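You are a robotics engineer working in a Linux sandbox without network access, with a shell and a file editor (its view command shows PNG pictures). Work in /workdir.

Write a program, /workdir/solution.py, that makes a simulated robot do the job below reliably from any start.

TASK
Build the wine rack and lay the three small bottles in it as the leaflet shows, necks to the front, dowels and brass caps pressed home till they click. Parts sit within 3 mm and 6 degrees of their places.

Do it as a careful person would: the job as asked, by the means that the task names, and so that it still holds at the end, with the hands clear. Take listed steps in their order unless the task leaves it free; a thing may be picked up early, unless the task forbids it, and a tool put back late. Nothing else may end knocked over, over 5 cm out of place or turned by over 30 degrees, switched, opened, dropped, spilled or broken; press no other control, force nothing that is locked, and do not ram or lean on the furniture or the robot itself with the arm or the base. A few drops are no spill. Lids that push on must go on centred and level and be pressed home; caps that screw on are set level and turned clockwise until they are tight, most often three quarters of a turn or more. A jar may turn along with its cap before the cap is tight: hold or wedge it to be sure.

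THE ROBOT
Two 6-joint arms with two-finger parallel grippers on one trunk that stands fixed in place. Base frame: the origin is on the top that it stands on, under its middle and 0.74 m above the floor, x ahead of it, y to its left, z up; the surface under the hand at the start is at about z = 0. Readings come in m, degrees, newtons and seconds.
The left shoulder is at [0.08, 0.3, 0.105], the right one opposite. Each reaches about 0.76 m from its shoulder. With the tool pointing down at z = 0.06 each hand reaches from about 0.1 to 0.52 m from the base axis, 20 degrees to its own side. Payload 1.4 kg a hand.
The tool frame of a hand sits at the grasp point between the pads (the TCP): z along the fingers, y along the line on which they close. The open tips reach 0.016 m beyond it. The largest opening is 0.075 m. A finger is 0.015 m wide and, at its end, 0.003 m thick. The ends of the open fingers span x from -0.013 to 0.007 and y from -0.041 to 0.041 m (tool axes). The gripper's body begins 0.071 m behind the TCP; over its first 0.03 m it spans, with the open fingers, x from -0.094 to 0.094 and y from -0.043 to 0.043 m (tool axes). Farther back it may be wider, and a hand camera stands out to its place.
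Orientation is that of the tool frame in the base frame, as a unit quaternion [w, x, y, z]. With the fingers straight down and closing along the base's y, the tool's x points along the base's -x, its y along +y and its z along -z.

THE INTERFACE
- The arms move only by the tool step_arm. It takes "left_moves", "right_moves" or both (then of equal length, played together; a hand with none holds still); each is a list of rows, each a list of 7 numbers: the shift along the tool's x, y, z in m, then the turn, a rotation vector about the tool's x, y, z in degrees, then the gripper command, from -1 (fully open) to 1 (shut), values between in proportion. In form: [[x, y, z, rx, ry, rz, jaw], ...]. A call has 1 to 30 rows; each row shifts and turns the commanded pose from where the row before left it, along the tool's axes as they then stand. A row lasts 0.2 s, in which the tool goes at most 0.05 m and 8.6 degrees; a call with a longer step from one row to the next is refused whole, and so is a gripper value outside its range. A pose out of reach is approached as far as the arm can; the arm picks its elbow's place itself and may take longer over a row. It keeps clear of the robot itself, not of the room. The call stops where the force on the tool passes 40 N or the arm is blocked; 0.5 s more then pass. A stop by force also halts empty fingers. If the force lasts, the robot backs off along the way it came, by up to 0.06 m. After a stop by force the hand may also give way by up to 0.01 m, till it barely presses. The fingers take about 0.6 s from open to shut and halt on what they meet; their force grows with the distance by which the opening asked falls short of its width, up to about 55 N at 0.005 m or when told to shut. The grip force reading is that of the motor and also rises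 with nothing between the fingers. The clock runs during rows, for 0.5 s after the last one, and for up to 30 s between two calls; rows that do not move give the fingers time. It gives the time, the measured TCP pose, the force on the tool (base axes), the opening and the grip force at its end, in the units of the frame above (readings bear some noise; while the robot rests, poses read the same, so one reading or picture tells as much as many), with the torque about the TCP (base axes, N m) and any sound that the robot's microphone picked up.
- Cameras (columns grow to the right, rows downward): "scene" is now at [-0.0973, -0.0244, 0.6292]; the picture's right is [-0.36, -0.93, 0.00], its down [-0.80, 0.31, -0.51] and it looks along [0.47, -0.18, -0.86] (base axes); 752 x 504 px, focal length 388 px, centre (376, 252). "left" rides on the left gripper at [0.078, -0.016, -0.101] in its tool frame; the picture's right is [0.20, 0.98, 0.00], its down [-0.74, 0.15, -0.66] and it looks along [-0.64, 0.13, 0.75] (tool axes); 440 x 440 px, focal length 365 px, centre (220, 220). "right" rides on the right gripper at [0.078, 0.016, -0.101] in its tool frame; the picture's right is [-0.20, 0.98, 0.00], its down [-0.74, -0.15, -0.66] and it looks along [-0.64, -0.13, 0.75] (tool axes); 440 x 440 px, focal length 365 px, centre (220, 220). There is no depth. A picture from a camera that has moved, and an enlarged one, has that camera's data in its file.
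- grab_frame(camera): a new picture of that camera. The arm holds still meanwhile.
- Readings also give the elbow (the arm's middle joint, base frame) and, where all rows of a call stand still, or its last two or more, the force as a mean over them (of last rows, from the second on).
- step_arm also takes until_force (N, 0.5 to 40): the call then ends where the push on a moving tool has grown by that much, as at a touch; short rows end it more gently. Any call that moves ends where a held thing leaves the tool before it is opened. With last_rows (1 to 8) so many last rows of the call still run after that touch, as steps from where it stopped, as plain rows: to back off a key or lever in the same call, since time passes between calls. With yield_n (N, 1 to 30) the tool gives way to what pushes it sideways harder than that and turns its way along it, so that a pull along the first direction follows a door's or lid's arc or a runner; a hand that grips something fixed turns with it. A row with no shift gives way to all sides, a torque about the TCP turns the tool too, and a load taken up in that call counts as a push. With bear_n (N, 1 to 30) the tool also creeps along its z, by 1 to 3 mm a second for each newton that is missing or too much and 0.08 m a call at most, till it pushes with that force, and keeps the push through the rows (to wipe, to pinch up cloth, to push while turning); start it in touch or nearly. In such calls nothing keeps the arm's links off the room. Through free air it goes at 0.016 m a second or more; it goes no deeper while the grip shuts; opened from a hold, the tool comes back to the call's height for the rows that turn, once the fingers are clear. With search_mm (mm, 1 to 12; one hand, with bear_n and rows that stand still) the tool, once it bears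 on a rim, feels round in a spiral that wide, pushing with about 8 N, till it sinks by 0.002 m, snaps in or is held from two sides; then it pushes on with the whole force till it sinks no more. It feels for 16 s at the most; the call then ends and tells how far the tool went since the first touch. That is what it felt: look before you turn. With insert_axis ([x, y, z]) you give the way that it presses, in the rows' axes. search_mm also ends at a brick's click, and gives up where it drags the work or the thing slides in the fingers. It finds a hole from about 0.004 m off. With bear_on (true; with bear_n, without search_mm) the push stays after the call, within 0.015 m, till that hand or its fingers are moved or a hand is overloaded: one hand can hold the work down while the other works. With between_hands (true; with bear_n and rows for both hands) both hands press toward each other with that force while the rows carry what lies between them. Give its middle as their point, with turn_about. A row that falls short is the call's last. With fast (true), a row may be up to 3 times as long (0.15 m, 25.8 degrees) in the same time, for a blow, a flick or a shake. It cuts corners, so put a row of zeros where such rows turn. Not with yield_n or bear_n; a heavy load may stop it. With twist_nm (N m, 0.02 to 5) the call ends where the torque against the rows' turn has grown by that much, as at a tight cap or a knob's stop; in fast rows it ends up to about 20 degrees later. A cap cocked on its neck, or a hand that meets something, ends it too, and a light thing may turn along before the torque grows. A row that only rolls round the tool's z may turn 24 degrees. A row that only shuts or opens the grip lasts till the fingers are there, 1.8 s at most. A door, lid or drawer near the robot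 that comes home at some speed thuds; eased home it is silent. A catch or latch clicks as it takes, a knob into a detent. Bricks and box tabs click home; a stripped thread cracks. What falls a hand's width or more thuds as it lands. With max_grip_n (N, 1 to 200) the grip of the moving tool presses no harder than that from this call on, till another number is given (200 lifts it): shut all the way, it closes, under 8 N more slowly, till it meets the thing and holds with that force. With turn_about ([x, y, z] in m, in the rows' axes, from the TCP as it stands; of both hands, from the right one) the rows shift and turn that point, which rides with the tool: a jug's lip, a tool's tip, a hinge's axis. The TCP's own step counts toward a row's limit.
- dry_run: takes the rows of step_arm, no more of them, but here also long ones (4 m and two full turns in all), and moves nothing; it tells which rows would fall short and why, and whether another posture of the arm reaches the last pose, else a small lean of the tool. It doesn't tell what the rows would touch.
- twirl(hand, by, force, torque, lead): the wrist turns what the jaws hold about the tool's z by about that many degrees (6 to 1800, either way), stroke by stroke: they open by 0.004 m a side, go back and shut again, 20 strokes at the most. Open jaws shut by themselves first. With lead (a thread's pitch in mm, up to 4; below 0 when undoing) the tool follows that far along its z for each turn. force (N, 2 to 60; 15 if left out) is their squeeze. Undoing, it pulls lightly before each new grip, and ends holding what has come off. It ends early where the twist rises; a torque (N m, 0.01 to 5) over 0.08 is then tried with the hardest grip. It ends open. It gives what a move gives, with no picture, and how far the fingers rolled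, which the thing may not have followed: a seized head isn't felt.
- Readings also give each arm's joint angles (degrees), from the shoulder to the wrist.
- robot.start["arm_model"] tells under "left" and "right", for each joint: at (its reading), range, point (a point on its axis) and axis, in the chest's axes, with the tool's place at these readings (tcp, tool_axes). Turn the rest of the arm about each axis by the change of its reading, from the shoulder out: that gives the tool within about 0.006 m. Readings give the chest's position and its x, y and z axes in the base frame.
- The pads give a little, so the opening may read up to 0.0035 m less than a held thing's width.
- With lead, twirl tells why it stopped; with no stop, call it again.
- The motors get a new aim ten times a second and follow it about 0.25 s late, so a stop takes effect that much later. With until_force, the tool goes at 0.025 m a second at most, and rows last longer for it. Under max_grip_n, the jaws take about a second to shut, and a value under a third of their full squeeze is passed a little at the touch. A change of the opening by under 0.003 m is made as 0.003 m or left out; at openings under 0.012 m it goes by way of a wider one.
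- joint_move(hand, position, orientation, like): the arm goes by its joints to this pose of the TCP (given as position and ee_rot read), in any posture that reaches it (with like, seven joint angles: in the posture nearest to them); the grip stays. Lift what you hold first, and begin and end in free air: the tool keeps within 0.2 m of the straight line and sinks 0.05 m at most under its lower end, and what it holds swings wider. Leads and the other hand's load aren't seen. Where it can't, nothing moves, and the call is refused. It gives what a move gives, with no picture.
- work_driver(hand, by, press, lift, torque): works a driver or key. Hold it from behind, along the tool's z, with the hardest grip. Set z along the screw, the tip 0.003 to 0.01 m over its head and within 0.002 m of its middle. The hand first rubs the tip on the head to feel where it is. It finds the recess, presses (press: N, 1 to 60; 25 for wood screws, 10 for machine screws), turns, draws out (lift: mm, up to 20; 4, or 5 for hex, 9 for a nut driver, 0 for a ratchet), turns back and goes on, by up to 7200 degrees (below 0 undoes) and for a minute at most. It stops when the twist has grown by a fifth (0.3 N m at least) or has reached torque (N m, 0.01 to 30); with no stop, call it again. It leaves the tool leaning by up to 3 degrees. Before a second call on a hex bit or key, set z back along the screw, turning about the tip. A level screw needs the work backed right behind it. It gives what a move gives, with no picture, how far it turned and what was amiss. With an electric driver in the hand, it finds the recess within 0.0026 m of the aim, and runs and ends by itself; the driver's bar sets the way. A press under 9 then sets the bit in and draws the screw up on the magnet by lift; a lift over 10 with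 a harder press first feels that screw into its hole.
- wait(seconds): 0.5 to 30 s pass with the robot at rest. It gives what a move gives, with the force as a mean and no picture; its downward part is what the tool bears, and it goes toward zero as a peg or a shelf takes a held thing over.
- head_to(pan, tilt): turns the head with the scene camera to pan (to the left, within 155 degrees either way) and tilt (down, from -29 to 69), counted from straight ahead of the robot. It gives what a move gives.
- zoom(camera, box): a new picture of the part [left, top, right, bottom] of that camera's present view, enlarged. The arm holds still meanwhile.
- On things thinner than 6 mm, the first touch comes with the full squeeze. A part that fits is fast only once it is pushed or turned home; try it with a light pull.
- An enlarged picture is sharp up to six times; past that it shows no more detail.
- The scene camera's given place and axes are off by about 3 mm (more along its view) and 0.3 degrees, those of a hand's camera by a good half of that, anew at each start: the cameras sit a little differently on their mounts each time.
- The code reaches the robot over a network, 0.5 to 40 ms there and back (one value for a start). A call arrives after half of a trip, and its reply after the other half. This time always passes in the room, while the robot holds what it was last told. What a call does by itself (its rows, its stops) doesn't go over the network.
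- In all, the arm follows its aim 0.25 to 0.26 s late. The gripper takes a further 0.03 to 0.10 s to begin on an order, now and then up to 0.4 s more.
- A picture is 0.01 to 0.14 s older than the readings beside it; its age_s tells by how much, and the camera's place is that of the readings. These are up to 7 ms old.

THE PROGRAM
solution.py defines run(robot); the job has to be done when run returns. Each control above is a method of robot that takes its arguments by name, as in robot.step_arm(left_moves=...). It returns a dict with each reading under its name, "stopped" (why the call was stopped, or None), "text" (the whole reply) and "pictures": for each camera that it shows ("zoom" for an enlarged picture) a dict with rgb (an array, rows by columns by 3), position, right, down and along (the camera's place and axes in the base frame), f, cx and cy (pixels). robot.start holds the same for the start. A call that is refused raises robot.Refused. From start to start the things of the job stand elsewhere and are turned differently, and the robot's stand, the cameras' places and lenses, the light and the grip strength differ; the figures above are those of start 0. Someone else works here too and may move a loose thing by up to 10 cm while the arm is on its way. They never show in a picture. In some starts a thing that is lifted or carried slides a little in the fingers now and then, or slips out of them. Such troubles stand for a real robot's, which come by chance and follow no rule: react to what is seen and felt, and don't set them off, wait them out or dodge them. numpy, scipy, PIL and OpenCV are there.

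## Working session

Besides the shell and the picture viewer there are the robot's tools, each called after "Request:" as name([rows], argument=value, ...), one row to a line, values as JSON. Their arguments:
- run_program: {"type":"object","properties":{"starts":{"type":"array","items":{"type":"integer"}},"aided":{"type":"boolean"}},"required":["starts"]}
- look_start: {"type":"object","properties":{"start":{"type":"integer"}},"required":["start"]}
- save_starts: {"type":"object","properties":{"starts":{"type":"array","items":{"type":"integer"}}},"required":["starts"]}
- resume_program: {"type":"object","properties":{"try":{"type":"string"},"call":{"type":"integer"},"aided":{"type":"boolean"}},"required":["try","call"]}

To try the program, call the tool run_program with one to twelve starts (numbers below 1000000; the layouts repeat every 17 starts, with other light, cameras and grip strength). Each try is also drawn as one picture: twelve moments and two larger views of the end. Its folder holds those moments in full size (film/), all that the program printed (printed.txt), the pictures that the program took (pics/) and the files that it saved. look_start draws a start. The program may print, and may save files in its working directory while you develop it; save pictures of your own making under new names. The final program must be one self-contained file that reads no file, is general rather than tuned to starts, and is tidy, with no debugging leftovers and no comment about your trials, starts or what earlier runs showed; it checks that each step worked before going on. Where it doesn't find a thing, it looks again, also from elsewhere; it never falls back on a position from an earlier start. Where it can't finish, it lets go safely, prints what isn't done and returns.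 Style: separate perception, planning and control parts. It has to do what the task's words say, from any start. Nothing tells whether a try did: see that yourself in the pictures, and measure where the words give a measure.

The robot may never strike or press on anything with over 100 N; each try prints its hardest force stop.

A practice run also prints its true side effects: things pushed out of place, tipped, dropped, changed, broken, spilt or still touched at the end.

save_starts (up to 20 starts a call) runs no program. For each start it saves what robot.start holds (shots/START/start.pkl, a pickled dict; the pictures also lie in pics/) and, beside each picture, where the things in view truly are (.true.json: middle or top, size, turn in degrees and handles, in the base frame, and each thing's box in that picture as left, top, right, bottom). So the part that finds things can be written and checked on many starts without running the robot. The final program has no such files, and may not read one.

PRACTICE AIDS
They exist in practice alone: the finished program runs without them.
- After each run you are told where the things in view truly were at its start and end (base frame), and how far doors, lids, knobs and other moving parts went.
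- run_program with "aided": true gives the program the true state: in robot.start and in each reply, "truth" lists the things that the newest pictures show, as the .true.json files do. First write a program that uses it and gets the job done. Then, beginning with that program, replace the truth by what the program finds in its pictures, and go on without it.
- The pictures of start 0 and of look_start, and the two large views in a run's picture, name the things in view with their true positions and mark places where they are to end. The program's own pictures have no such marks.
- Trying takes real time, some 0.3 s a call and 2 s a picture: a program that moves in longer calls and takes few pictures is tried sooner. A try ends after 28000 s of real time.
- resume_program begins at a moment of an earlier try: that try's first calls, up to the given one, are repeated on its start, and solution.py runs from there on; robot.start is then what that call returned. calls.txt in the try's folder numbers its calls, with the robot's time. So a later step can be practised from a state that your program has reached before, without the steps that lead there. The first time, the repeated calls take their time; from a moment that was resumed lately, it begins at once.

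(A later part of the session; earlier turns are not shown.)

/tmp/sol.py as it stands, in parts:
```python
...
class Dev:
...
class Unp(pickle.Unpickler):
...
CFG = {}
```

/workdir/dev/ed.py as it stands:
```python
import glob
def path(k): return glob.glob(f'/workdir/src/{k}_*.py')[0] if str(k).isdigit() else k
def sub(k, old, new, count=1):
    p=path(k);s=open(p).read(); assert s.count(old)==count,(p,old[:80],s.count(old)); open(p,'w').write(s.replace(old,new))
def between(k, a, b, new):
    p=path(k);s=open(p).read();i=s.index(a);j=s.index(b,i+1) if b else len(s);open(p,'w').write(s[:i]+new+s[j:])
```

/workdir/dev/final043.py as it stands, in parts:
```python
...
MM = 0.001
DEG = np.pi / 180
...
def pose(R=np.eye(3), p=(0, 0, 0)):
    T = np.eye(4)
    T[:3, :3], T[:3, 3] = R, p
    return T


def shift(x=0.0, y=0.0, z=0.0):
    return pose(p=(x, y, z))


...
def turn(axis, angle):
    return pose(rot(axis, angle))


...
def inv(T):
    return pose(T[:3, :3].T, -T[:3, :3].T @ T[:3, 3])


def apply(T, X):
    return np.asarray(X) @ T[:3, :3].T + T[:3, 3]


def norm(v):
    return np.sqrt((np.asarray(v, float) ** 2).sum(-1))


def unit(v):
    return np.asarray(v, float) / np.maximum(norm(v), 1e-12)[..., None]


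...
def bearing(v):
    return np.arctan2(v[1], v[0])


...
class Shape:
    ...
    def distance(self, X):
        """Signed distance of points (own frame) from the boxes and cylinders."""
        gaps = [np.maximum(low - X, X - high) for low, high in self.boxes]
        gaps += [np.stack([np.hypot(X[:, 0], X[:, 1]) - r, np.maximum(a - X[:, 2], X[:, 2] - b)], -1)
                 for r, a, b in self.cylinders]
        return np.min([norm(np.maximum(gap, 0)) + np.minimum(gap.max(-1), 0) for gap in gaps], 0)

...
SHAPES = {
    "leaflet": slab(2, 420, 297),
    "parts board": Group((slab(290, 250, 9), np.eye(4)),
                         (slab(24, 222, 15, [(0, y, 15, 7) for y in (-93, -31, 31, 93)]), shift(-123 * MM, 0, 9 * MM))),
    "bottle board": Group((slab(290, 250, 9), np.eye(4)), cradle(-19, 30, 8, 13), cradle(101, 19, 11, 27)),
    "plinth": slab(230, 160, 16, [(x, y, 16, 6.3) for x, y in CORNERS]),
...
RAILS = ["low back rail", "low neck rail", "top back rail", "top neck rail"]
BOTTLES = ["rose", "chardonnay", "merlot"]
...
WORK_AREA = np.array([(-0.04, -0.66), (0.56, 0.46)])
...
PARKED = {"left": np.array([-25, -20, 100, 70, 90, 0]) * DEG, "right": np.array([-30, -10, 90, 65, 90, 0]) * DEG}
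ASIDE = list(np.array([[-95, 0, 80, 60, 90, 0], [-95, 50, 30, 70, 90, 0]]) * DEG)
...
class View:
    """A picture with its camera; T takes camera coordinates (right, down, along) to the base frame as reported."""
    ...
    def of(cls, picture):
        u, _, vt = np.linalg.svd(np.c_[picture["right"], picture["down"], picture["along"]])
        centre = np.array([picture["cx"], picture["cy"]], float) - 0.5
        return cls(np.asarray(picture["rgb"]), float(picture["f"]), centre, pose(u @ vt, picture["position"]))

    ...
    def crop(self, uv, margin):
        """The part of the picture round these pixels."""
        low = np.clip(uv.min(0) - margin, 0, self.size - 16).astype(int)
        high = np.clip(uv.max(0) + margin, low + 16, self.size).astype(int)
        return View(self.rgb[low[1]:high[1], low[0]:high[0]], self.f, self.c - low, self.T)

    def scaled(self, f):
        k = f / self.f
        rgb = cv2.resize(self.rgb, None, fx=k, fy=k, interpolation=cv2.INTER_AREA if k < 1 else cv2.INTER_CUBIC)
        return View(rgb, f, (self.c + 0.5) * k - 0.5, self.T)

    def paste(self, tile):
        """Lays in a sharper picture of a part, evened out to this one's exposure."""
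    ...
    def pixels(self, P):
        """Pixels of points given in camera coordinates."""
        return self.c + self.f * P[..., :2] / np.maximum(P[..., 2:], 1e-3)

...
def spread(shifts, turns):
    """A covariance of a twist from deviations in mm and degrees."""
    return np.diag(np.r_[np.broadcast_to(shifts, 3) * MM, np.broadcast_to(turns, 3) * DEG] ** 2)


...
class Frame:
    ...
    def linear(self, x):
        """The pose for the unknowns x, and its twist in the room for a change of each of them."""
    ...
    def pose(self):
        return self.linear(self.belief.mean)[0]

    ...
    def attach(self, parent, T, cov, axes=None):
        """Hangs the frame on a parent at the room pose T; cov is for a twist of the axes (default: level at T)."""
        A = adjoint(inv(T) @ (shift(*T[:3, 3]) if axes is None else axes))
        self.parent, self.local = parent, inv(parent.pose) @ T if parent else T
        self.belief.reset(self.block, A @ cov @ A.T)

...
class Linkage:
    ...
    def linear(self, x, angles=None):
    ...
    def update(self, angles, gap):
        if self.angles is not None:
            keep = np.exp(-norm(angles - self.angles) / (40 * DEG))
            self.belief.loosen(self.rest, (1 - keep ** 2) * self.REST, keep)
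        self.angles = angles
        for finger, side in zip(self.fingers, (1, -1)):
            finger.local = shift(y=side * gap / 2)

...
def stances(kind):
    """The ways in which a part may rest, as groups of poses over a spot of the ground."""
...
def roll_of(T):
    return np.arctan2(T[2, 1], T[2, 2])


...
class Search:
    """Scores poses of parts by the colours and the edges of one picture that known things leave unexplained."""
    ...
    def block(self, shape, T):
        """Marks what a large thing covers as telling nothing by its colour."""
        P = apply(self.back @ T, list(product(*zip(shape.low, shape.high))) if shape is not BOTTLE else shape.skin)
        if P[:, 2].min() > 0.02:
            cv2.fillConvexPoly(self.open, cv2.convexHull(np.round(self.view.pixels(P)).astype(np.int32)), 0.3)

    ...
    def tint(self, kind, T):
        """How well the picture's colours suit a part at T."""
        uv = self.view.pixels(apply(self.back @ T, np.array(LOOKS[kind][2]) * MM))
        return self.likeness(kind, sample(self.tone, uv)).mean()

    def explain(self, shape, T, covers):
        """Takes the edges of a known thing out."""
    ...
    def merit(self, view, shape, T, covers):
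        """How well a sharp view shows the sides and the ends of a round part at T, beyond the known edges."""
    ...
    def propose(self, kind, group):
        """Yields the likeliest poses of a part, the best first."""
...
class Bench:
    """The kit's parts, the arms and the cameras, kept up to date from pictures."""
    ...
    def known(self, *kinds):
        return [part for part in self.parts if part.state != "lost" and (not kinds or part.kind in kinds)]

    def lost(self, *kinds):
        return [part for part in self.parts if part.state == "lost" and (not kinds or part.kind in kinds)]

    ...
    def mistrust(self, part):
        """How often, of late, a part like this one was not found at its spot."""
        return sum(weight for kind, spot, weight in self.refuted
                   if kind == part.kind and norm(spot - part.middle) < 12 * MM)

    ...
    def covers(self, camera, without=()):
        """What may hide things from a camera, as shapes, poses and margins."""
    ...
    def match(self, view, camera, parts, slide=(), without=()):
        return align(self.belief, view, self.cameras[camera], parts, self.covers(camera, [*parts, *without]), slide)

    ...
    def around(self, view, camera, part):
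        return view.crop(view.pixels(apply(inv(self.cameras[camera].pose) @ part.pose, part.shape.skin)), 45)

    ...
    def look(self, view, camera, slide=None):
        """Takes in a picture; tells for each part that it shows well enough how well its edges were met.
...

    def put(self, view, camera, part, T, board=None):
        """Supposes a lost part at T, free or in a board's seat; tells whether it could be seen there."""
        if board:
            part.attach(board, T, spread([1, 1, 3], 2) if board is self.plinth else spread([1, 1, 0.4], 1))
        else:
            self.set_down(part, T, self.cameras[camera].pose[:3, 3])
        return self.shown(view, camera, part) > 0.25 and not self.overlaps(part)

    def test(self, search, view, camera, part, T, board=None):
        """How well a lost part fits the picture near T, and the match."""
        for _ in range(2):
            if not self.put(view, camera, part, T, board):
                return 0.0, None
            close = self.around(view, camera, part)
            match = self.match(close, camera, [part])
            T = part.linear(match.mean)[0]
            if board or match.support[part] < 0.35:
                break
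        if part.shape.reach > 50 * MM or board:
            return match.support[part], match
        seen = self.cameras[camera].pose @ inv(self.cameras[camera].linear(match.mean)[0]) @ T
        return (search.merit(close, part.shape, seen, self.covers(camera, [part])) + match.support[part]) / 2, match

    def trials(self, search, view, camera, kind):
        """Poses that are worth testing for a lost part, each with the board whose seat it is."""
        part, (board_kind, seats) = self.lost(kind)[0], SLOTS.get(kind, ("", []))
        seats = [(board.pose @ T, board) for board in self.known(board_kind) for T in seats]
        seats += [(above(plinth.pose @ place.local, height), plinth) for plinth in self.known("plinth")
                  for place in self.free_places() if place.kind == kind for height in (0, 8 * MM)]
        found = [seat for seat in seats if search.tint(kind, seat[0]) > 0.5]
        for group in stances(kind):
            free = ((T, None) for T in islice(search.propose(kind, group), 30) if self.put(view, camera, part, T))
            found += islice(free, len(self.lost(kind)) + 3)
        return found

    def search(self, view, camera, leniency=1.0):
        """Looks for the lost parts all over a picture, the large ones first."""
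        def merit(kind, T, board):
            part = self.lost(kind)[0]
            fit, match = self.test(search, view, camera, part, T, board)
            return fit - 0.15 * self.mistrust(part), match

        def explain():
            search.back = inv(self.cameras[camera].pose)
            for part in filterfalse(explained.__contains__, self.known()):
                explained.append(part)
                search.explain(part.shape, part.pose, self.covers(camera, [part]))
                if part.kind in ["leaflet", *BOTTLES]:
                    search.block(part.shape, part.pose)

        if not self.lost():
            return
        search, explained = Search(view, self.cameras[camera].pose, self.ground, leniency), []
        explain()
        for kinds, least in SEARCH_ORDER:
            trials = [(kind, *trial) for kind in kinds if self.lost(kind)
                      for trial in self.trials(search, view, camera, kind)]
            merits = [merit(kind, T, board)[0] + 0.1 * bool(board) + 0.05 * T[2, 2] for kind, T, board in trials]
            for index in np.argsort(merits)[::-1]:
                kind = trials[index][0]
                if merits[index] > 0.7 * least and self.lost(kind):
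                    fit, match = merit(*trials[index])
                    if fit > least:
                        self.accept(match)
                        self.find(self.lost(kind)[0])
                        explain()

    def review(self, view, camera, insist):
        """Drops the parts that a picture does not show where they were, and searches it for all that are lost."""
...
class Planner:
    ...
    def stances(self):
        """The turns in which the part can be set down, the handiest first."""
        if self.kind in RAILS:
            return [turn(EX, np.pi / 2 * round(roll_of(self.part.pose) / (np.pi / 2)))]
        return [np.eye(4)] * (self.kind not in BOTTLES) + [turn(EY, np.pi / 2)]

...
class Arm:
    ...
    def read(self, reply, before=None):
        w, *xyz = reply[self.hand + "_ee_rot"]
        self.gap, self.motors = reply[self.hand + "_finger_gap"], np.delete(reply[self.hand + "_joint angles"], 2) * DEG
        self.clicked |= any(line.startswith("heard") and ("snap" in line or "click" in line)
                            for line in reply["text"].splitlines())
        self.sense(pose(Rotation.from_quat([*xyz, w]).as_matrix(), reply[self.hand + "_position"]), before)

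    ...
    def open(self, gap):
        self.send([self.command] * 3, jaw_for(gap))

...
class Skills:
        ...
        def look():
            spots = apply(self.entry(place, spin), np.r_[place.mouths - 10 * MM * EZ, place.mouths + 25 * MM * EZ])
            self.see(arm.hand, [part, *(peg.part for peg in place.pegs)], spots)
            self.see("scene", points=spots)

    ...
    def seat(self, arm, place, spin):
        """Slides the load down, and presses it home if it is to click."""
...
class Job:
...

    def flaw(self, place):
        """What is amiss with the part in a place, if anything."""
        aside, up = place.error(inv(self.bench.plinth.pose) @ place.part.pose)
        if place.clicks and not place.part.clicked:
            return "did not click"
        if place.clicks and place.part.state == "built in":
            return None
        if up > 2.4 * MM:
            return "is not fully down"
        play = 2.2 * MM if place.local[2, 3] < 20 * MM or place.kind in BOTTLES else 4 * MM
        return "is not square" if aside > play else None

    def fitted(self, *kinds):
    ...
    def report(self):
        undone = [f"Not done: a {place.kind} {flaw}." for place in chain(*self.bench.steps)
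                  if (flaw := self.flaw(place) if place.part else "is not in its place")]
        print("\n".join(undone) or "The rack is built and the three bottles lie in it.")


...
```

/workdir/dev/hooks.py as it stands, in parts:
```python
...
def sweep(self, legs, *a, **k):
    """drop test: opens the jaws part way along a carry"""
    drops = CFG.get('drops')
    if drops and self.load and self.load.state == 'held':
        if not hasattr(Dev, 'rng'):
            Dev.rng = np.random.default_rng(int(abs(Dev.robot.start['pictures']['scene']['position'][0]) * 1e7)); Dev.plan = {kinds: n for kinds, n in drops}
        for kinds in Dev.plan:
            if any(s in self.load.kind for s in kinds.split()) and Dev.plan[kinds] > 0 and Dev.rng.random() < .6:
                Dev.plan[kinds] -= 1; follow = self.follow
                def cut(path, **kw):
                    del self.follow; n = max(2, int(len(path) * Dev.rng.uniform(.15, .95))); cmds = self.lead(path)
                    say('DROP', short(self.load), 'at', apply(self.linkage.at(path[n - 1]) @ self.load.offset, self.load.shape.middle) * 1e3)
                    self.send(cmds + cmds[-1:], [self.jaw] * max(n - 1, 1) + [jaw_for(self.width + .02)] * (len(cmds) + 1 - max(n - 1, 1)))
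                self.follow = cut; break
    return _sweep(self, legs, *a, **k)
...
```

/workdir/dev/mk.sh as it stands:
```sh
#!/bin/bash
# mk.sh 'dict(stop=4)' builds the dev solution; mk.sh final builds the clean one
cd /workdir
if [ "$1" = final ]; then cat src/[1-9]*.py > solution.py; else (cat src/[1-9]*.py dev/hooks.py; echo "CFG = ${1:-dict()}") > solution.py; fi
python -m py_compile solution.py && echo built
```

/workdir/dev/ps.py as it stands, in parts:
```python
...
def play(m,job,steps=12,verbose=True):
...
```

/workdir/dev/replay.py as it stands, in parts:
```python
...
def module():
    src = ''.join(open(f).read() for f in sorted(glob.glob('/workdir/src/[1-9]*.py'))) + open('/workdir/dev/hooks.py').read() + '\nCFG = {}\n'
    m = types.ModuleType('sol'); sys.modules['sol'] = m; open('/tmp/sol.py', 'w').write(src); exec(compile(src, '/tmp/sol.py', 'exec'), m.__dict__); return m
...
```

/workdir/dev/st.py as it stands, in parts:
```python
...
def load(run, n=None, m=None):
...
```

```bash
cd /workdir; cat src/60_plan.py | sed -n 1,330p
```

```text
# ======================================================================================
# Planning: free room, grasps, routes by way of resting places, and ways through the air
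# ======================================================================================

def sheet(low, high, step=12):
    """Points all over the faces of a box given in mm."""
    X = np.array(list(product(*(np.linspace(a, b, int((b - a) / step) + 2) for a, b in zip(low, high)))))
    return X[((X == low) | (X == high)).any(1)] * MM


HOVER = 45 * MM
FINGER_SKIN = np.concatenate([FINGERS[1].skin, FINGERS[-1].skin])
FINGER_SIDES = np.repeat([EY, -EY], len(FINGER_SKIN) // 2, 0)
FINGER_TIPS = FINGER_SKIN[:, 2] > -30 * MM
PALM_SKIN = np.concatenate([sheet((-97, -42, -85), (7, 42, -54)), sheet((-72, -28, -150), (-16, 28, -85), 20)])
BALL = unit(sheet((-1, -1, -1), (1, 1, 1), 0.9))
LENS = {hand: np.array([83, -16 * s, -108]) * MM for hand, s in SIDE.items()}
HAND_SKIN = {hand: np.concatenate([PALM_SKIN, lens + 23 * MM * BALL, line_samples(lens * (0, 1, 1), lens, 10 * MM)[0],
                                   np.array([-44, 0, -166]) * MM + 42 * MM * BALL]) for hand, lens in LENS.items()}


# The robot keeps these balls on a hand (x, y, z, radius) off these rods (two ends, radius)
FINGER_BALLS = np.array([(-5, -2, 3, 21), (-2, 7, -30, 20), *((x, 11, -53, 21) for x in (-79, -41, -3))]) * MM
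PALM_BALLS = np.array([*((x, 43, -113, 20) for x in (-104, -58, -12)), (-44, 0, -120, 31), (-44, 0, -166, 31)]) * MM


def shoulder_rod(shoulder):
    return np.array([0.06, 0.3 * np.sign(shoulder[1]), 0.05]), shoulder, 41 * MM


@cache
def fixed_rods(hand):
    """The trunk, the arms' feet and the other arm as it is parked."""
    other = next(side for side in SIDE if side != hand)
    T, joints, _ = forward(other, PARKED[other])
    rods = [((-10, 0, 0), (-10, 0, 900), 25), ((-4, 0, 0), (-4, 0, 55), 42),
            *(((60, y - 67, 38), (60, y + 67, 38), 41) for y in (300, -300))]
    return [*([np.multiply(v, MM) for v in rod] for rod in rods), shoulder_rod(joints[1]), (*joints[1:3], 45 * MM),
            (*joints[2:4], 50 * MM), (joints[3], T[:3, 3], 0.11)]


def rod_distance(X, a, b, radius):
    share = np.clip((X - a) @ (b - a) / norm(b - a) ** 2, 0, 1)
    return norm(X - a - share[:, None] * (b - a)) - radius


def finger_skin(gap):
    return FINGER_SKIN + FINGER_SIDES * gap / 2


def hand_skin(hand, angles):
    """Points round the gripper's body, its camera and the wrist's motors, in the tool's frame."""
    T, joints, axes = forward(hand, angles)
    motors = apply(inv(T), [joints[3], joints[4], joints[4] + 50 * MM * SIDE[hand] * axes[4]])
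    return np.concatenate([HAND_SKIN[hand], *(motors[:, None] + 46 * MM * BALL)])


class Relief:
    """The heights of all things over a millimetre grid, widened by several margins."""
    CORNER, SIZE, MARGINS = np.array([-0.35, -0.95]), (1200, 1600), (1, 3, 6, 12)

    def __init__(self, bench, without=()):
        pieces = []
        for part in bench.known():
            if part not in without and part.state != "held":
                pieces += self.pieces(part.shape, part.pose)
        for s in SIDE.values():
            pieces += self.pieces(Shape(cylinders=[(0.04, 0, 0.14)]), shift(0.06, 0.3 * s))
        pieces += chain(self.pieces(Shape(cylinders=[(0.05, 0, 0.9)]), np.eye(4)), self.pieces(ARM_PLATES, np.eye(4)))
        heights = np.pad(np.zeros(np.array(self.SIZE) - 200, np.int16), 100, constant_values=900)
        for X in sorted(pieces, key=lambda X: X[:, 2].max()):
            outline = cv2.convexHull(self.cells(X)[:, ::-1].astype(np.int32))
            cv2.fillConvexPoly(heights, outline, int(round(X[:, 2].max() / MM)))
        self.maps = [cv2.dilate(heights, cv2.getStructuringElement(cv2.MORPH_ELLIPSE, (2 * r + 1,) * 2))
                     for r in self.MARGINS]
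        self.lowest = cv2.erode(heights, np.ones((17, 17), np.uint8))

    @staticmethod
    def pieces(shape, T):
        for low, high in shape.boxes:
            axis = np.argmax((high - low) * np.abs(T[2, :3]) * np.sqrt(1 - T[2, :3] ** 2 + 1e-9))
            rise = (high - low)[axis] * abs(T[2, axis]) * (abs(T[2, axis]) < 0.99)
            cuts = np.linspace(low[axis], high[axis], int(rise / (4 * MM)) + 2)
            for span in zip(cuts, cuts[1:]):
                yield apply(T, list(product(*(span if k == axis else (low[k], high[k]) for k in range(3)))))
        for radius, *ends in shape.cylinders:
            yield apply(T, np.concatenate([circle_samples((0, 0, z), radius, 4 * MM)[0] for z in ends]))

    def cells(self, X):
        return np.clip((X[..., :2] - self.CORNER) / MM + 0.5, 0, np.array(self.SIZE) - 1).astype(int)

    def over(self, X, margin):
        """How far the lowest of these points is above things that are widened by the margin (mm)."""
        return (X[:, 2] - self.maps[self.MARGINS.index(margin)][tuple(self.cells(X).T)] * MM).min()

    def flat(self, X):
        """The height of the level top that carries all these points with room to spare, or None."""
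        cells = tuple(self.cells(X).T)
        return self.lowest[cells].min() * MM if self.maps[-1][cells].max() <= self.lowest[cells].min() + 1 else None


class Grasp:
    """A tool pose in a part's frame, the width it holds, and how poor it is for carrying and for fitting."""

    def __init__(self, tool, width, cost, risk=0.0):
        self.tool, self.width, self.cost, self.risk = tool, width * MM, cost, risk
        self.hover = HOVER if width else 0.4 * HOVER


def finger_reach(lean, way):
    """How far the fingers' ends reach from the TCP in a direction of the frame that they lean in."""
    return (apply(tool_turn(0, lean * DEG), FINGER_SKIN[FINGER_TIPS]) @ way).max()


def side_grasp(height, radius, lean, cost, risk):
    """Takes a round part from its side, with the fingers ending short of what it lies on."""
    way = np.sign(lean) * EX
    depth = min(radius - 0.8, 9) * MM - finger_reach(lean, way)
    return Grasp(shift(*(depth * way + height * MM * EZ)) @ tool_turn(0, lean * DEG), 2 * radius, cost, risk)


def rail_grasps(kind):
    """Takes a rail across its width from its top, or by the middle of its section from the other three sides."""
    boxes, found = SHAPES[kind].boxes / MM, []
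    middle, far = {"top back rail": (34, 74), "top neck rail": (24, 61),
                   "low back rail": (0, 74), "low neck rail": (0, 61)}[kind]
    for x, cost in dict([(-101, 3), (101, 3), (-far, 1.5), (far, 2), (-middle, 0), (middle, 0)]).items():
        height = boxes[(boxes[:, 0, 0] < x + 6) & (boxes[:, 1, 0] > x - 6), 1, 2].max()
        for roll, lean in product((0, 90, 180, -90), (-15, 0, 10, 20, 30, 40)):
            depth = (1 if roll else height / 2 - 2.5) * MM - finger_reach(lean, -EZ)
            side = shift(x * MM, 0, height / 2 * MM) @ turn(EX, -roll * DEG)
            found.append(Grasp(side @ shift(z=-depth) @ tool_turn(0, lean * DEG), height if roll % 180 else 24,
                               cost + ((lean - 15) / 25) ** 2, np.inf if cost == 3 else 0))
    return found


@cache
def grasps(kind):
    if kind in RAILS:
        return rail_grasps(kind)
    if kind in BOTTLES:
        return [side_grasp(72, 26, side * 90 + lean, ((lean - 12) / 25) ** 2, 0)
                for side in (1, -1) for lean in (-15, 0, 12, 24, 36, 48)]
    radius, holds = {"dowel": (5.9, [(38, 5.9), (24, 5.9), (10, 5.9)]),
                     "post": (12, [(40, 12), (68, 6), (25, 12)]),
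                     "cap": (10.3, [(8, 10.3)])}[kind]
    found = []
    for lean in (-30, -15, 0, 15, 25, 35, 45):
        height = {"dowel": 37 * MM, "post": 45 * MM, "cap": 2.5 * MM + finger_reach(lean, -EZ)}[kind]
        tool = shift(z=height) @ tool_turn(0, lean * DEG)
        found.append(Grasp(tool, 2 * radius, 0.3 * (lean / 30) ** 2, ((lean - 15) / 20) ** 2))
    for rank, (height, radius) in enumerate(holds):
        found += [side_grasp(height, radius, lean, 0.5 + 0.3 * rank, 12)
                  for lean in (-105, -90, -70, -52, -46, -40, 58, 64, 75, 90, 110)]
    if kind == "dowel":
        for side, (lean, aside) in product((1, -1), ((0, 0), (0, 3.5), (0, -7), (-15, -3), (25, 0))):
            across = turn(EY, np.pi / 2) @ shift(-24 * MM, side * aside * MM) @ tool_turn(side * np.pi / 2, lean * DEG)
            back = (finger_reach(lean, -EZ) - 5.1 * MM) / np.cos(lean * DEG)
            found.append(Grasp(across @ shift(z=-back), 48, 0.8 + abs(aside) / 6 + abs(lean) / 40, np.inf))
    return found


def variants(kind, T):
    """The poses that look the same as T."""
    if not isinstance(SHAPES[kind], Turned):
        return [T, T @ turn(EZ, np.pi)]
    poses = []
    for S in [T] + [T @ shift(z=SHAPES[kind].length) @ turn(EX, np.pi)] * (kind == "dowel"):
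        if abs(S[2, 2]) < 0.85:
            poses += [S @ turn(EZ, bearing(S[2]) + a + b) for a in (0, np.pi) for b in np.array([0, -12, 12]) * DEG]
        elif S[2, 2] > 0:
            poses += [S @ turn(EZ, a - bearing(S[:, 0])) for a in np.arange(0, 360, 15) * DEG]
    return poses


def cramped_spot(point):
    """Whether a point is too near the robot for fine work."""
    return point[0] < 0.14 or np.hypot(point[0] - 0.06, abs(point[1]) - 0.3) < 0.16


def drag_course(start, target):
    """The plinth's poses on its way to a target: it is shifted first and then turned."""
    moved = shift(*target[:3, 3] - start[:3, 3]) @ start
    return [blend(start, moved, k) for k in (0, 0.5)] + [blend(moved, target, k) for k in np.linspace(0, 1, 9)]


class Hold:
    """One way to have a part at a pose in a hand: the tool's pose there, and the room left beside each finger."""

    def __init__(self, hand, grasp, pose, slack, cost):
        self.hand, self.grasp, self.pose, self.slack, self.cost = hand, grasp, pose, slack, cost
        self.tool, self.opening = pose @ grasp.tool, min(grasp.width + 2 * slack, FULL_GAP)


class Planner:
    """Plans for one part on the bench as it is known now."""
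    TIP = 58 * DEG

    def __init__(self, bench, part=None, without=()):
        self.bench, self.part, self.without = bench, part, [part, *without]
        self.kind = part.kind if part else None

    @cached_property
    def relief(self):
        return Relief(self.bench, self.without)

    def angles(self, hand, T, room=3 * DEG):
        angles = self.bench.linkages[hand].solve(T, 0)
        return angles if joint_room(angles) > room else None

    def own_room(self, hand, angles, gap):
        """How far the hand keeps from where the robot would stop it, or has stopped it, as too near to itself."""
        T, (_, shoulder, elbow, *_), _ = forward(hand, angles)
        balls = np.r_[FINGER_BALLS + (0, gap / 2, 0, 0), PALM_BALLS]
        balls = np.r_[balls, balls * (1, -1, 1, 1), [(*LENS[hand], 28 * MM)]]
        X = apply(T, balls[:, :3])
        rooms = [(rod_distance(X, *rod) - balls[:, 3]).min()
                 for rod in [*fixed_rods(hand), (shoulder, elbow, 35 * MM), shoulder_rod(shoulder)]]
        rooms += [max(norm(X - apply(S, balls[:, :3])).max() - 25 * MM, 0) for S in self.bench.linkages[hand].barred]
        return min(*rooms, (155 * DEG - angles[2]) * 0.25)

    def postures(self, hand, grasp, poses):
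        """The poses at which the arm can hold the part so, the best first, with cost and angles there and above."""
        found, most_roll = [], 0.87 if self.kind in RAILS or not grasp.width else 0.42
        for P in poses:
            T = P @ grasp.tool
            low = self.angles(hand, T) if T[2, 2] < -0.35 and abs(T[2, 1]) < most_roll else None
            high = None if low is None else self.angles(hand, above(T, grasp.hover), 1.5 * DEG)
            if high is not None and high[2] > 24 * DEG:
                cramp = max(14 * DEG - min(joint_room(low), joint_room(high) + 3 * DEG), 0) / (9 * DEG)
                stretch = max(50 * DEG - high[2], 0) / (20 * DEG)
                span = (norm(T[:2, 3] - (0.06, 0.3 * SIDE[hand])) - 0.29) / 0.22
                wrist = 0.2 * low[5] ** 2 + 0.6 * (low[4] - np.pi / 2) ** 2 + min(20 * T[2, 1] ** 2, 2)
                found.append((cramp ** 2 + stretch ** 2 + span ** 2 + wrist + 0.3 * (hand == "left"), P, low, high))
        return sorted(found, key=lambda entry: entry[0])

    def slacks(self, T, width):
        """The rooms that can be left beside each finger at T, the widest first, each with the cost of its tightness."""
        choices = ((9, 6, 0), (7, 3, 0.4), (4.5, 3, 1), (4, 1, 2.5), (2.5, 1, 5)) if width else ((0, 3, 0), (0, 1, 0.5))
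        for slack, margin, cost in choices:
            fingers = apply(T, finger_skin(width + 2 * slack * MM))
            dip = 4 * MM if slack < 3 and self.part.state == "held" else 1.5 * MM
            tips, roots = fingers[FINGER_TIPS], fingers[~FINGER_TIPS]
            if self.relief.over(tips, margin) > -dip and self.relief.over(roots, 3) > 2 * MM:
                yield slack * MM, cost

    def hold(self, hand, grasp, poses):
        """The best hold with this grasp among the poses, or None."""
        best, least = None, np.inf
        for cost, P, low, high in self.postures(hand, grasp, poses):
            if cost >= least:
                break
            body = apply(P @ grasp.tool, hand_skin(hand, low))
            if self.relief.over(body, 6) < (1 if self.part.state == "held" else 3) * MM:
                continue
            cost += float(self.relief.over(body, 12) < 8 * MM)
            for slack, tightness in self.slacks(P @ grasp.tool, grasp.width):
                if cost + tightness >= least:
                    break
                room = min(self.own_room(hand, low + k * (high - low), grasp.width + 2 * slack)
                           for k in (-9 * MM / grasp.hover, 0.4, 1))
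                total = cost + tightness + (max(16 * MM - room, 0) / (7 * MM if grasp.width else 3.5 * MM)) ** 2
                if room > 2 * MM and total < least:
                    best, least = Hold(hand, grasp, P, slack, total), total
                if room > 16 * MM:
                    break
        return best

    def holds(self, T):
        """The best hold of the part at T for each hand and grasp that has one."""
        poses = variants(self.kind, T)
        found = {key: self.hold(*key, poses) for key in product(SIDE, grasps(self.kind))}
        return {key: hold for key, hold in found.items() if hold}

    def stances(self):
        """The turns in which the part can be set down, the handiest first."""
        if self.kind in RAILS:
            return [turn(EX, np.pi / 2 * round(roll_of(self.part.pose) / (np.pi / 2)))]
        return [np.eye(4)] * (self.kind not in BOTTLES) + [turn(EY, np.pi / 2)]

    def resting_places(self, near, stance, count, keep_out=()):
        """Poses in which the part can be set down so turned on a free level top, spread out round a point."""
        shape, found, upright = self.part.shape, [], stance[2, 2] > 0.99
        if not isinstance(shape, Turned):
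            yaws = np.arange(0, 180 if upright else 360, 30)
        else:
            yaws = np.arange(0, 1 if upright else 180 if self.kind == "dowel" else 360, 45)
        turns = [turn(EZ, yaw * DEG) @ grounded(shape, stance) for yaw in yaws]
        grid = product(np.arange(0.15, 0.47, 0.015), np.arange(-0.52, 0.42, 0.015))
        spots = np.array(list(filterfalse(cramped_spot, grid)))
        spots = spots[np.argsort(norm(spots - near[:2]))]
        for centre, radius in keep_out:
            spots = spots[norm(spots - centre[:2]) > radius + shape.reach * (len(turns) > 1)]
        while len(spots) and count:
            heights = [self.relief.flat(apply(shift(*spots[0]) @ S, shape.skin[::3])) for S in turns]
            poses = [shift(*spots[0], z) @ S for S, z in zip(turns, heights) if z is not None and z < 17 * MM]
            spots = spots[norm(spots - spots[0]) > (0.055 if poses else 0)]
            found, count = found + poses, count - bool(poses)
        return found

    def tipping_places(self):
        """Poses on an edge from which an overturned rail falls a quarter turn toward its foot."""
        stance = self.stances()[0]
        tipped = stance @ turn(EX, -np.sign(roll_of(stance) + 1e-6) * self.TIP)
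        return self.resting_places(self.part.middle, tipped, 14, [(self.bench.plinth.middle, 0.05)])

    def route(self, goals, fitting, avoid=()):
        """The best way to a goal pose: its cost, the two holds of its first move, and whether that is the last."""
        def moves(starts, ends, risky):
            return [(starts[key].cost + hold.cost + key[1].cost + (key[1].risk if risky else 0), starts[key], hold)
                    for key, hold in ends.items() if key in starts]

        def least(entries):
            return min(entries, key=lambda entry: entry[0], default=(np.inf, None, None, False))

        first = self.holds(self.part.pose)
        if not first or not goals:
            return least([])
        for key, hold in first.items():
            hold.cost += sum(2 * (tried == key) + 0.8 * (tried[0] == key[0]) for tried in avoid)
        lasts = [self.holds(T) for T in goals]
        best = least([(*move, True) for ends in lasts for move in moves(first, ends, fitting)])
        between, step = (self.part.middle + goals[0][:3, 3]) / 2, 4.5
        stages = []
        for rank, stance in enumerate(self.stances()):
            if best[0] < (step + 1.5) * (1 + rank * bool(stages)):
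                continue
            stands = stance[2, 2] > 0.99 and self.kind not in RAILS
            for holds in map(self.holds, self.resting_places(between, stance, 12 if stands else 6)):
                rest = least([move for ends in lasts for move in moves(holds, ends, fitting)])[0]
```

```bash
cd /workdir/dev; cat > p1.py <<'EOF'
"""loads mosaics from a final-build run's pics"""
import glob, json, os, sys, time, pickle, numpy as np, cv2
from replay import module
def pic(m, f):
    d = json.load(open(f[:-4] + '.json')); d['rgb'] = cv2.imread(f)[..., ::-1].copy(); return m.View.of(d)
def mosaics(m, run):
    fs = sorted(glob.glob(f'/workdir/runs/{run}/pics/*.png'), key=lambda f: int(os.path.basename(f).split('_')[0]))
    for i, f in enumerate(fs):
        if f.endswith('_scene.png') and len(fs) > i + 4 and all(g.endswith('zoom.png') for g in fs[i + 1:i + 5]):
            def make(i=i, f=f):
                w = pic(m, f); v = w.crop(w.pixels(m.apply(m.inv(w.T), list(m.product(*m.WORK_AREA.T, (0, .09))))), 4).scaled(1000)
                for g in fs[i + 1:]:
                    if not g.endswith('zoom.png'): break
                    v.paste(pic(m, g))
                return v
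            yield os.path.basename(f), make
def fresh(m):
    b = m.Bench(); m.Dev.job = type('J', (), {'bench': b}); m.Dev.keep = 0; m.Dev.log = open('/tmp/rs.txt', 'w'); os.chdir('/tmp')
    b.linkages['left'].update(m.PARKED['left'], .075); b.linkages['right'].update(m.ASIDE[1], .075)
    return b
def show(m, b):
    print('lost', [p.kind for p in b.lost()])
    for p in b.known(*m.RAILS): print('  ', p.kind, p.state, np.round(p.middle * 1e3), 'roll %.1f yaw %.1f pitch %.1f' % tuple(np.degrees([m.roll_of(p.pose), m.bearing(p.pose[:, 0]), np.arcsin(p.pose[2, 0])])))
if __name__ == '__main__':
    m = module(); ms = list(mosaics(m, '043_start665')); print([n for n, _ in ms])
    b = fresh(m); v = ms[-1][1](); b.cameras['scene'].local = v.T; t = time.time()
    b.review(v, 'scene', False); print(time.time() - t); show(m, b); b.look(v, 'scene')
    cv2.imwrite('/workdir/pics/rs.png', cv2.imread('/tmp/v000.jpg'))
    pickle.dump(b, open('/tmp/b665.pkl', 'wb'))
EOF
python p1.py
```

```text
['010_scene.png', '349_scene.png', '389_scene.png', '427_scene.png', '464_scene.png', '500_scene.png', '536_scene.png', '579_scene.png', '615_scene.png', '651_scene.png']
51.99150466918945
lost ['low neck rail']
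   low back rail loose [ 355. -148.   26.] roll 0.0 yaw 90.1 pitch -0.0
   top back rail loose [409. 128.  19.] roll 0.0 yaw 90.1 pitch -0.0
   top neck rail loose [457. 128.  25.] roll -0.0 yaw 90.2 pitch 0.0
```

View /workdir/pics/rs.png

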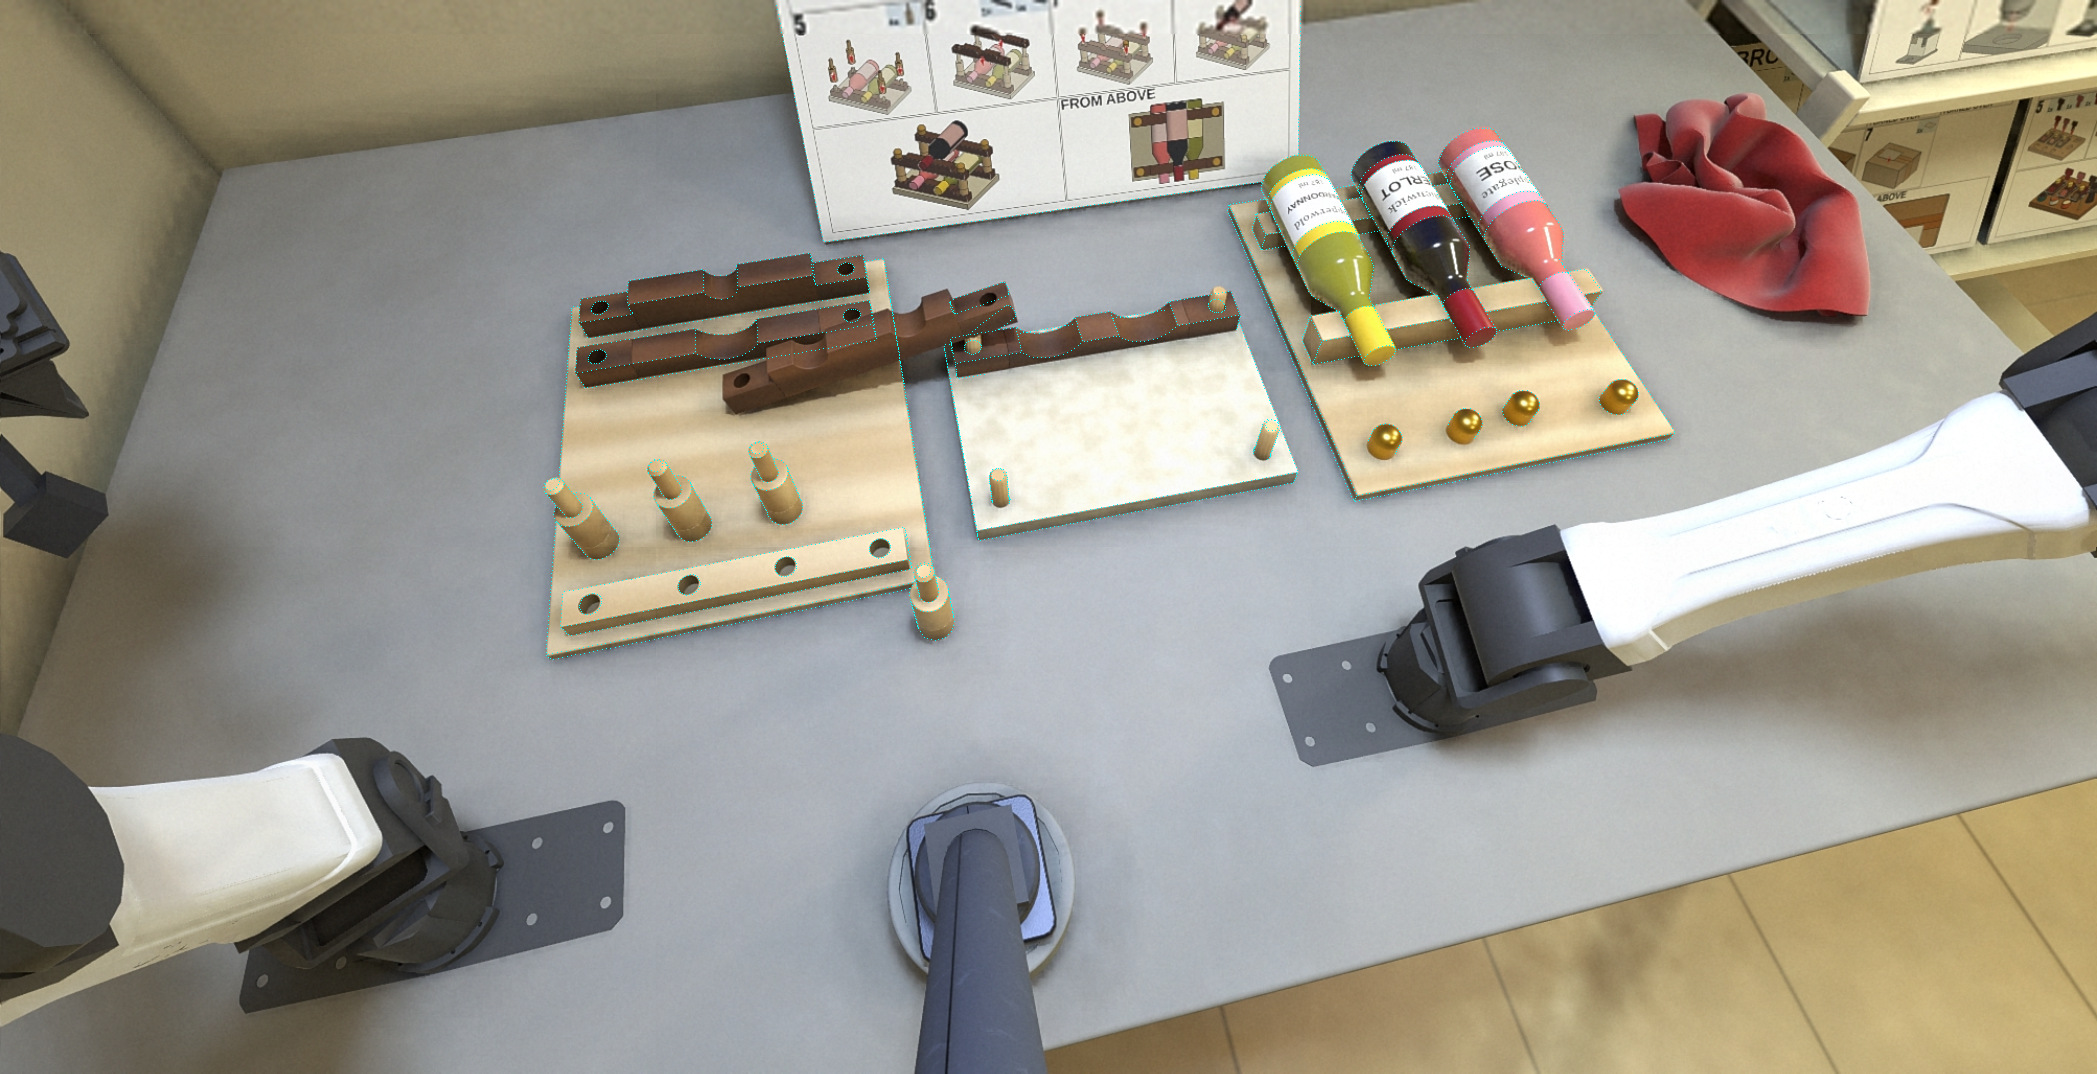

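```bash
cd /workdir/dev; cat > p2.py <<'EOF'
from p1 import *
m = module(); globals().update({k: v for k, v in m.__dict__.items() if not k.startswith('__') and k not in ('show',)})
b = m.Unp(open('/tmp/b665.pkl', 'rb')).load()
for p in b.parts: p.shape = SHAPES[p.kind]
v = list(mosaics(m, '043_start665'))[-1][1]()
self, view, camera = b, v, 'scene'
search = Search(view, self.cameras[camera].pose, self.ground, 1.6)
for part in self.known():
    search.explain(part.shape, part.pose, self.covers(camera, [part]))
    if part.kind in ["leaflet", *BOTTLES]: search.block(part.shape, part.pose)
part = b.lost()[0]; eye = self.cameras[camera].pose[:3, 3]
def perches(part, T, eye):
    middle = apply(T, part.shape.middle); sight = unit(eye - middle)
    normal = unit(np.cross(sight, T[:3, np.argmax(part.shape.high - part.shape.low)]))
    ways = np.arange(-0.03, 0.2, 3 * MM)[:, None] * sight
    others = [(other.shape, inv(other.pose)) for other in self.known() if norm(other.middle - middle) < other.shape.reach + 0.2]
    for slope in np.arange(-40, 41, 8) * DEG:
        S = shift(*middle) @ turn(normal, slope) @ shift(*-middle) @ T
        X = (apply(S, part.shape.skin) + ways[:, None]).reshape(-1, 3)
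        room = np.min([X[:, 2], *(shape.distance(apply(back, X)) for shape, back in others)], 0)
        yield slope, shift(*ways[np.argmax(room.reshape(len(ways), -1).min(1) > -2 * MM)]) @ S
t0 = time.time()
for g, group in enumerate(stances(part.kind)):
    for T in islice(search.propose(part.kind, group), 3):
        print(g, np.round(apply(T, part.shape.middle) * 1e3), '%.0f' % np.degrees(bearing(T[:, 0])), '%.1f' % (time.time() - t0))
        out = []
        for slope, S in perches(part, T, eye):
            part.attach(None, S, spread(5, 4), shift(*apply(S, part.shape.middle)))
            k = self.match(self.around(view, camera, part), camera, [part], [part]); R = part.linear(k.mean)[0]
            out.append((k.support[part], np.degrees(slope), apply(S, part.shape.middle)[2] * 1e3, apply(R, part.shape.middle) * 1e3, np.degrees([roll_of(R), bearing(R[:, 0]), np.arcsin(R[2, 0])])))
        for o in sorted(out, key=lambda o: -o[0])[:4]: print('     %.2f slope %.0f z %.0f' % o[:3], o[3], o[4])
EOF
python p2.py
```

```text
0 [384.  22.  25.] 101 1.8
     0.83 slope 16 z 49 [363.3  23.7  50.1] [  4.3  91.3 -12.8]
     0.78 slope 24 z 58 [359.3  23.5  55.1] [  4.1  90.4 -13.9]
     0.77 slope 8 z 37 [369.9  24.3  42.1] [  4.7  93.1 -10.5]
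     0.56 slope 32 z 70 [348.   24.1  68.5] [  3.9  86.8 -17.6]
0 [366.  26.  25.] 92 2.9
     0.34 slope 16 z 49 [355.9  24.   51.7] [ -2.8  84.1 -13.2]
     0.30 slope 24 z 59 [339.8  26.5  58.5] [  0.5  77.7 -16.2]
     0.28 slope 8 z 44 [350.2  21.3  41.8] [-1.5 84.8 -5.7]
     0.27 slope 32 z 71 [330.1  32.5  69.3] [ -4.2  70.7 -23. ]
0 [349.  22.  25.] 92 4.1
     0.30 slope 16 z 49 [339.9  23.   56. ] [ -3.7  80.4 -11.8]
     0.30 slope 0 z 32 [354.2  21.3  35.1] [ 0.5 86.9 -2.7]
     0.29 slope 8 z 44 [344.5  21.9  49.5] [-2.8 82.5 -9. ]
     0.29 slope 24 z 59 [333.   25.8  67.2] [  0.3  76.6 -17.5]
1 [387.  26.  21.] 101 8.6
     0.55 slope 16 z 45 [368.9  22.7  44. ] [ 87.2  92.4 -11.5]
     0.54 slope 8 z 33 [375.9  22.4  35. ] [87.7 96.2 -6.6]
     0.49 slope 24 z 57 [359.6  23.6  56.3] [ 85.2  89.3 -15.2]
     0.47 slope 0 z 28 [380.6  23.3  28.6] [ 87.9 100.5  -0.7]
1 [366.  26.  21.] 101 9.7
     0.53 slope 8 z 40 [365.   23.8  48.4] [87.3 95.8 -7.1]
     0.52 slope 16 z 45 [362.8  23.2  51.7] [ 86.   90.9 -13.3]
     0.47 slope 0 z 48 [360.5  23.5  54.2] [ 87.5 100.8  -0.5]
     0.45 slope 24 z 57 [352.3  23.2  65.4] [ 84.5  88.3 -16.4]
1 [370.  26.  21.] 92 10.8
     0.30 slope 0 z 47 [348.7  15.2  45.6] [90.2 90.1  1.2]
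     0.29 slope -16 z 71 [339.7  22.5  75.3] [ 86.9 105.2  12.7]
     0.29 slope 16 z 45 [350.1  22.4  43.2] [ 90.   80.7 -12.3]
     0.29 slope 8 z 40 [352.3  25.5  40.1] [92.  86.8 -4. ]
2 [373.  22.  25.] 101 13.7
     0.54 slope 16 z 39 [362.9  21.   38.2] [-175.5   91.8  -12.2]
     0.53 slope 8 z 44 [362.2  21.   39. ] [-175.5   91.9  -12. ]
     0.50 slope 0 z 32 [369.6  21.   29.7] [-175.3   97.5   -5.1]
     0.48 slope 24 z 49 [355.5  20.7  48.1] [-176.7   89.1  -15.5]
2 [356.  19.  25.] 89 14.8
     0.30 slope 16 z 40 [345.   23.6  38.8] [176.7  78.5 -14. ]
     0.30 slope 32 z 59 [330.9  26.7  59.4] [171.5  71.  -22.8]
     0.29 slope 0 z 52 [337.4  13.1  51.5] [176.2  88.6   0.9]
     0.28 slope -8 z 59 [331.9  11.2  58.7] [176.3  92.7   6.2]
2 [363.  15.  25.] 108 16.0
     0.29 slope 32 z 61 [347.   21.8  70.2] [176.4  86.9 -24.2]
     0.28 slope 0 z 32 [356.8  19.5  32.7] [-179.5  107.5   -1.3]
     0.28 slope 8 z 44 [349.4  21.5  43.1] [-177.4  103.1   -6.2]
     0.27 slope -32 z 78 [332.8  24.   85.5] [175.1 127.9  27.3]
```

```bash
cd /workdir/dev; python - <<'EOF'
from ed import *
sub('55', '''    def put(self, view, camera, part, T, board=None):
        """Supposes a lost part at T, free or in a board's seat; tells whether it could be seen there."""
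        if board:
            part.attach(board, T, spread([1, 1, 3], 2) if board is self.plinth else spread([1, 1, 0.4], 1))
        else:
''', '''    def perches(self, shape, T, eye):
        """Poses of all slopes in which a long part looks much as at T, each just clear of the things under it."""
        middle = apply(T, shape.middle)
        normal = unit(np.cross(eye - middle, T[:3, np.argmax(shape.high - shape.low)]))
        ways = np.outer(np.arange(-0.03, 0.2, 3 * MM), unit(eye - middle))
        others = [other for other in self.known() if norm(other.middle - middle) < other.shape.reach + 0.2]
        for slope in np.arange(-40, 41, 10) * DEG:
            S = shift(*middle) @ turn(normal, slope) @ shift(*-middle) @ T
            X = np.concatenate(apply(S, shape.skin) + ways[:, None])
            room = np.min([X[:, 2], *(other.shape.distance(apply(inv(other.pose), X)) for other in others)], 0)
            yield shift(*ways[np.argmax(room.reshape(len(ways), -1).min(1) > -2 * MM)]) @ S

    def put(self, view, camera, part, T, board=None, perched=False):
        """Supposes a lost part at T: in a board's seat, across other things or on the ground; tells if it can be."""
        if board:
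            part.attach(board, T, spread([1, 1, 3], 2) if board is self.plinth else spread([1, 1, 0.4], 1))
        elif perched:
            part.attach(None, T, spread(5, 4), shift(*apply(T, part.shape.middle)))
        else:
''')
sub('55', '''    def test(self, search, view, camera, part, T, board=None):
        """How well a lost part fits the picture near T, and the match."""
        for _ in range(2):
            if not self.put(view, camera, part, T, board):
                return 0.0, None
            close = self.around(view, camera, part)
            match = self.match(close, camera, [part])
''', '''    def test(self, search, view, camera, part, T, board, perched):
        """How well a lost part fits the picture near T, and the match."""
        for _ in range(2):
            if not self.put(view, camera, part, T, board, perched):
                return 0.0, None
            close = self.around(view, camera, part)
            match = self.match(close, camera, [part], [part] * perched)
''')
sub('55', '''        """Poses that are worth testing for a lost part, each with the board whose seat it is."""''',
 '''        """Poses that are worth testing for a lost part, each with the board whose seat it is and if it is perched."""''')
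sub('55', '''        found = [seat for seat in seats if search.tint(kind, seat[0]) > 0.5]
        for group in stances(kind):
            free = ((T, None) for T in islice(search.propose(kind, group), 30) if self.put(view, camera, part, T))
            found += islice(free, len(self.lost(kind)) + 3)
        return found
''', '''        found = [(T, board, False) for T, board in seats if search.tint(kind, T) > 0.5]
        fallen = camera == "scene" and kind in RAILS + BOTTLES and len(self.lost(*RAILS, *BOTTLES)) < 3
        for group in stances(kind):
            poses, eye = list(islice(search.propose(kind, group), 30)), self.cameras[camera].pose[:3, 3]
            free = ((T, None, False) for T in poses if self.put(view, camera, part, T))
            found += islice(free, len(self.lost(kind)) + 3)
            found += [(S, None, True) for T in poses[:3 * fallen] for S in self.perches(part.shape, T, eye)]
        return found
''')
sub('55', '''        def merit(kind, T, board):
            part = self.lost(kind)[0]
            fit, match = self.test(search, view, camera, part, T, board)
            return fit - 0.15 * self.mistrust(part), match
''', '''        def merit(kind, *trial):
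            part = self.lost(kind)[0]
            fit, match = self.test(search, view, camera, part, *trial)
            return fit - 0.15 * self.mistrust(part), match
''')
sub('55', '''            merits = [merit(kind, T, board)[0] + 0.1 * bool(board) + 0.05 * T[2, 2] for kind, T, board in trials]
''', '''            merits = [merit(kind, T, board, perched)[0] + 0.1 * bool(board) - 0.08 * perched + 0.05 * T[2, 2]
                      for kind, T, board, perched in trials]
''')
EOF
python p1.py; awk 'length>120' ../src/*.py
```

```text
['010_scene.png', '349_scene.png', '389_scene.png', '427_scene.png', '464_scene.png', '500_scene.png', '536_scene.png', '579_scene.png', '615_scene.png', '651_scene.png']
51.891151428222656
lost ['dowel', 'dowel']
   low back rail loose [ 355. -148.   26.] roll 0.0 yaw 90.1 pitch -0.0
   low neck rail loose [363.  24.  50.] roll 4.6 yaw 91.3 pitch -12.8
   top back rail loose [409. 128.  19.] roll 0.0 yaw 90.1 pitch -0.0
   top neck rail loose [457. 128.  25.] roll -0.0 yaw 90.2 pitch 0.0
```

```bash
cd /workdir/dev; python - <<'EOF'
from ed import *
sub('90', '''    def flaw(self, place):
        """What is amiss with the part in a place, if anything."""''', '''    def flaw(self, place, play=2.2 * MM):
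        """What is amiss with the part in a place, if anything; the upper ends of the frame have more play."""''')
sub('90', '''        play = 2.2 * MM if place.local[2, 3] < 20 * MM or place.kind in BOTTLES else 4 * MM
        return "is not square" if aside > play else None
''', '''        upper = place.local[2, 3] > 20 * MM and place.kind not in BOTTLES
        return "is not square" if aside > (4 * MM if upper else play) else None
''')
sub('90', '''self.flaw(place) if place.part else''', '''self.flaw(place, 3 * MM) if place.part else''')
s=open('hooks.py').read()
s=s.replace("""    if drops and self.load and self.load.state == 'held':""","""    if drops and self.load and self.load.state == 'held' and not any(abs(Dev.robot.start['pictures']['scene']['position'][0] - x) < 1.1e-4 for x in CFG.get('spare', ())):""")
open('hooks.py','w').write(s)
EOF
cd ..; X=$(python -c "import json;print(json.load(open('runs/043_start665/pics/000_scene.json'))['position'][0])"); echo $X; dev/mk.sh "dict(drops=[('low',1),('top',2)],spare=[$X],troubles=14)"
```

```text
-0.0926
built
```

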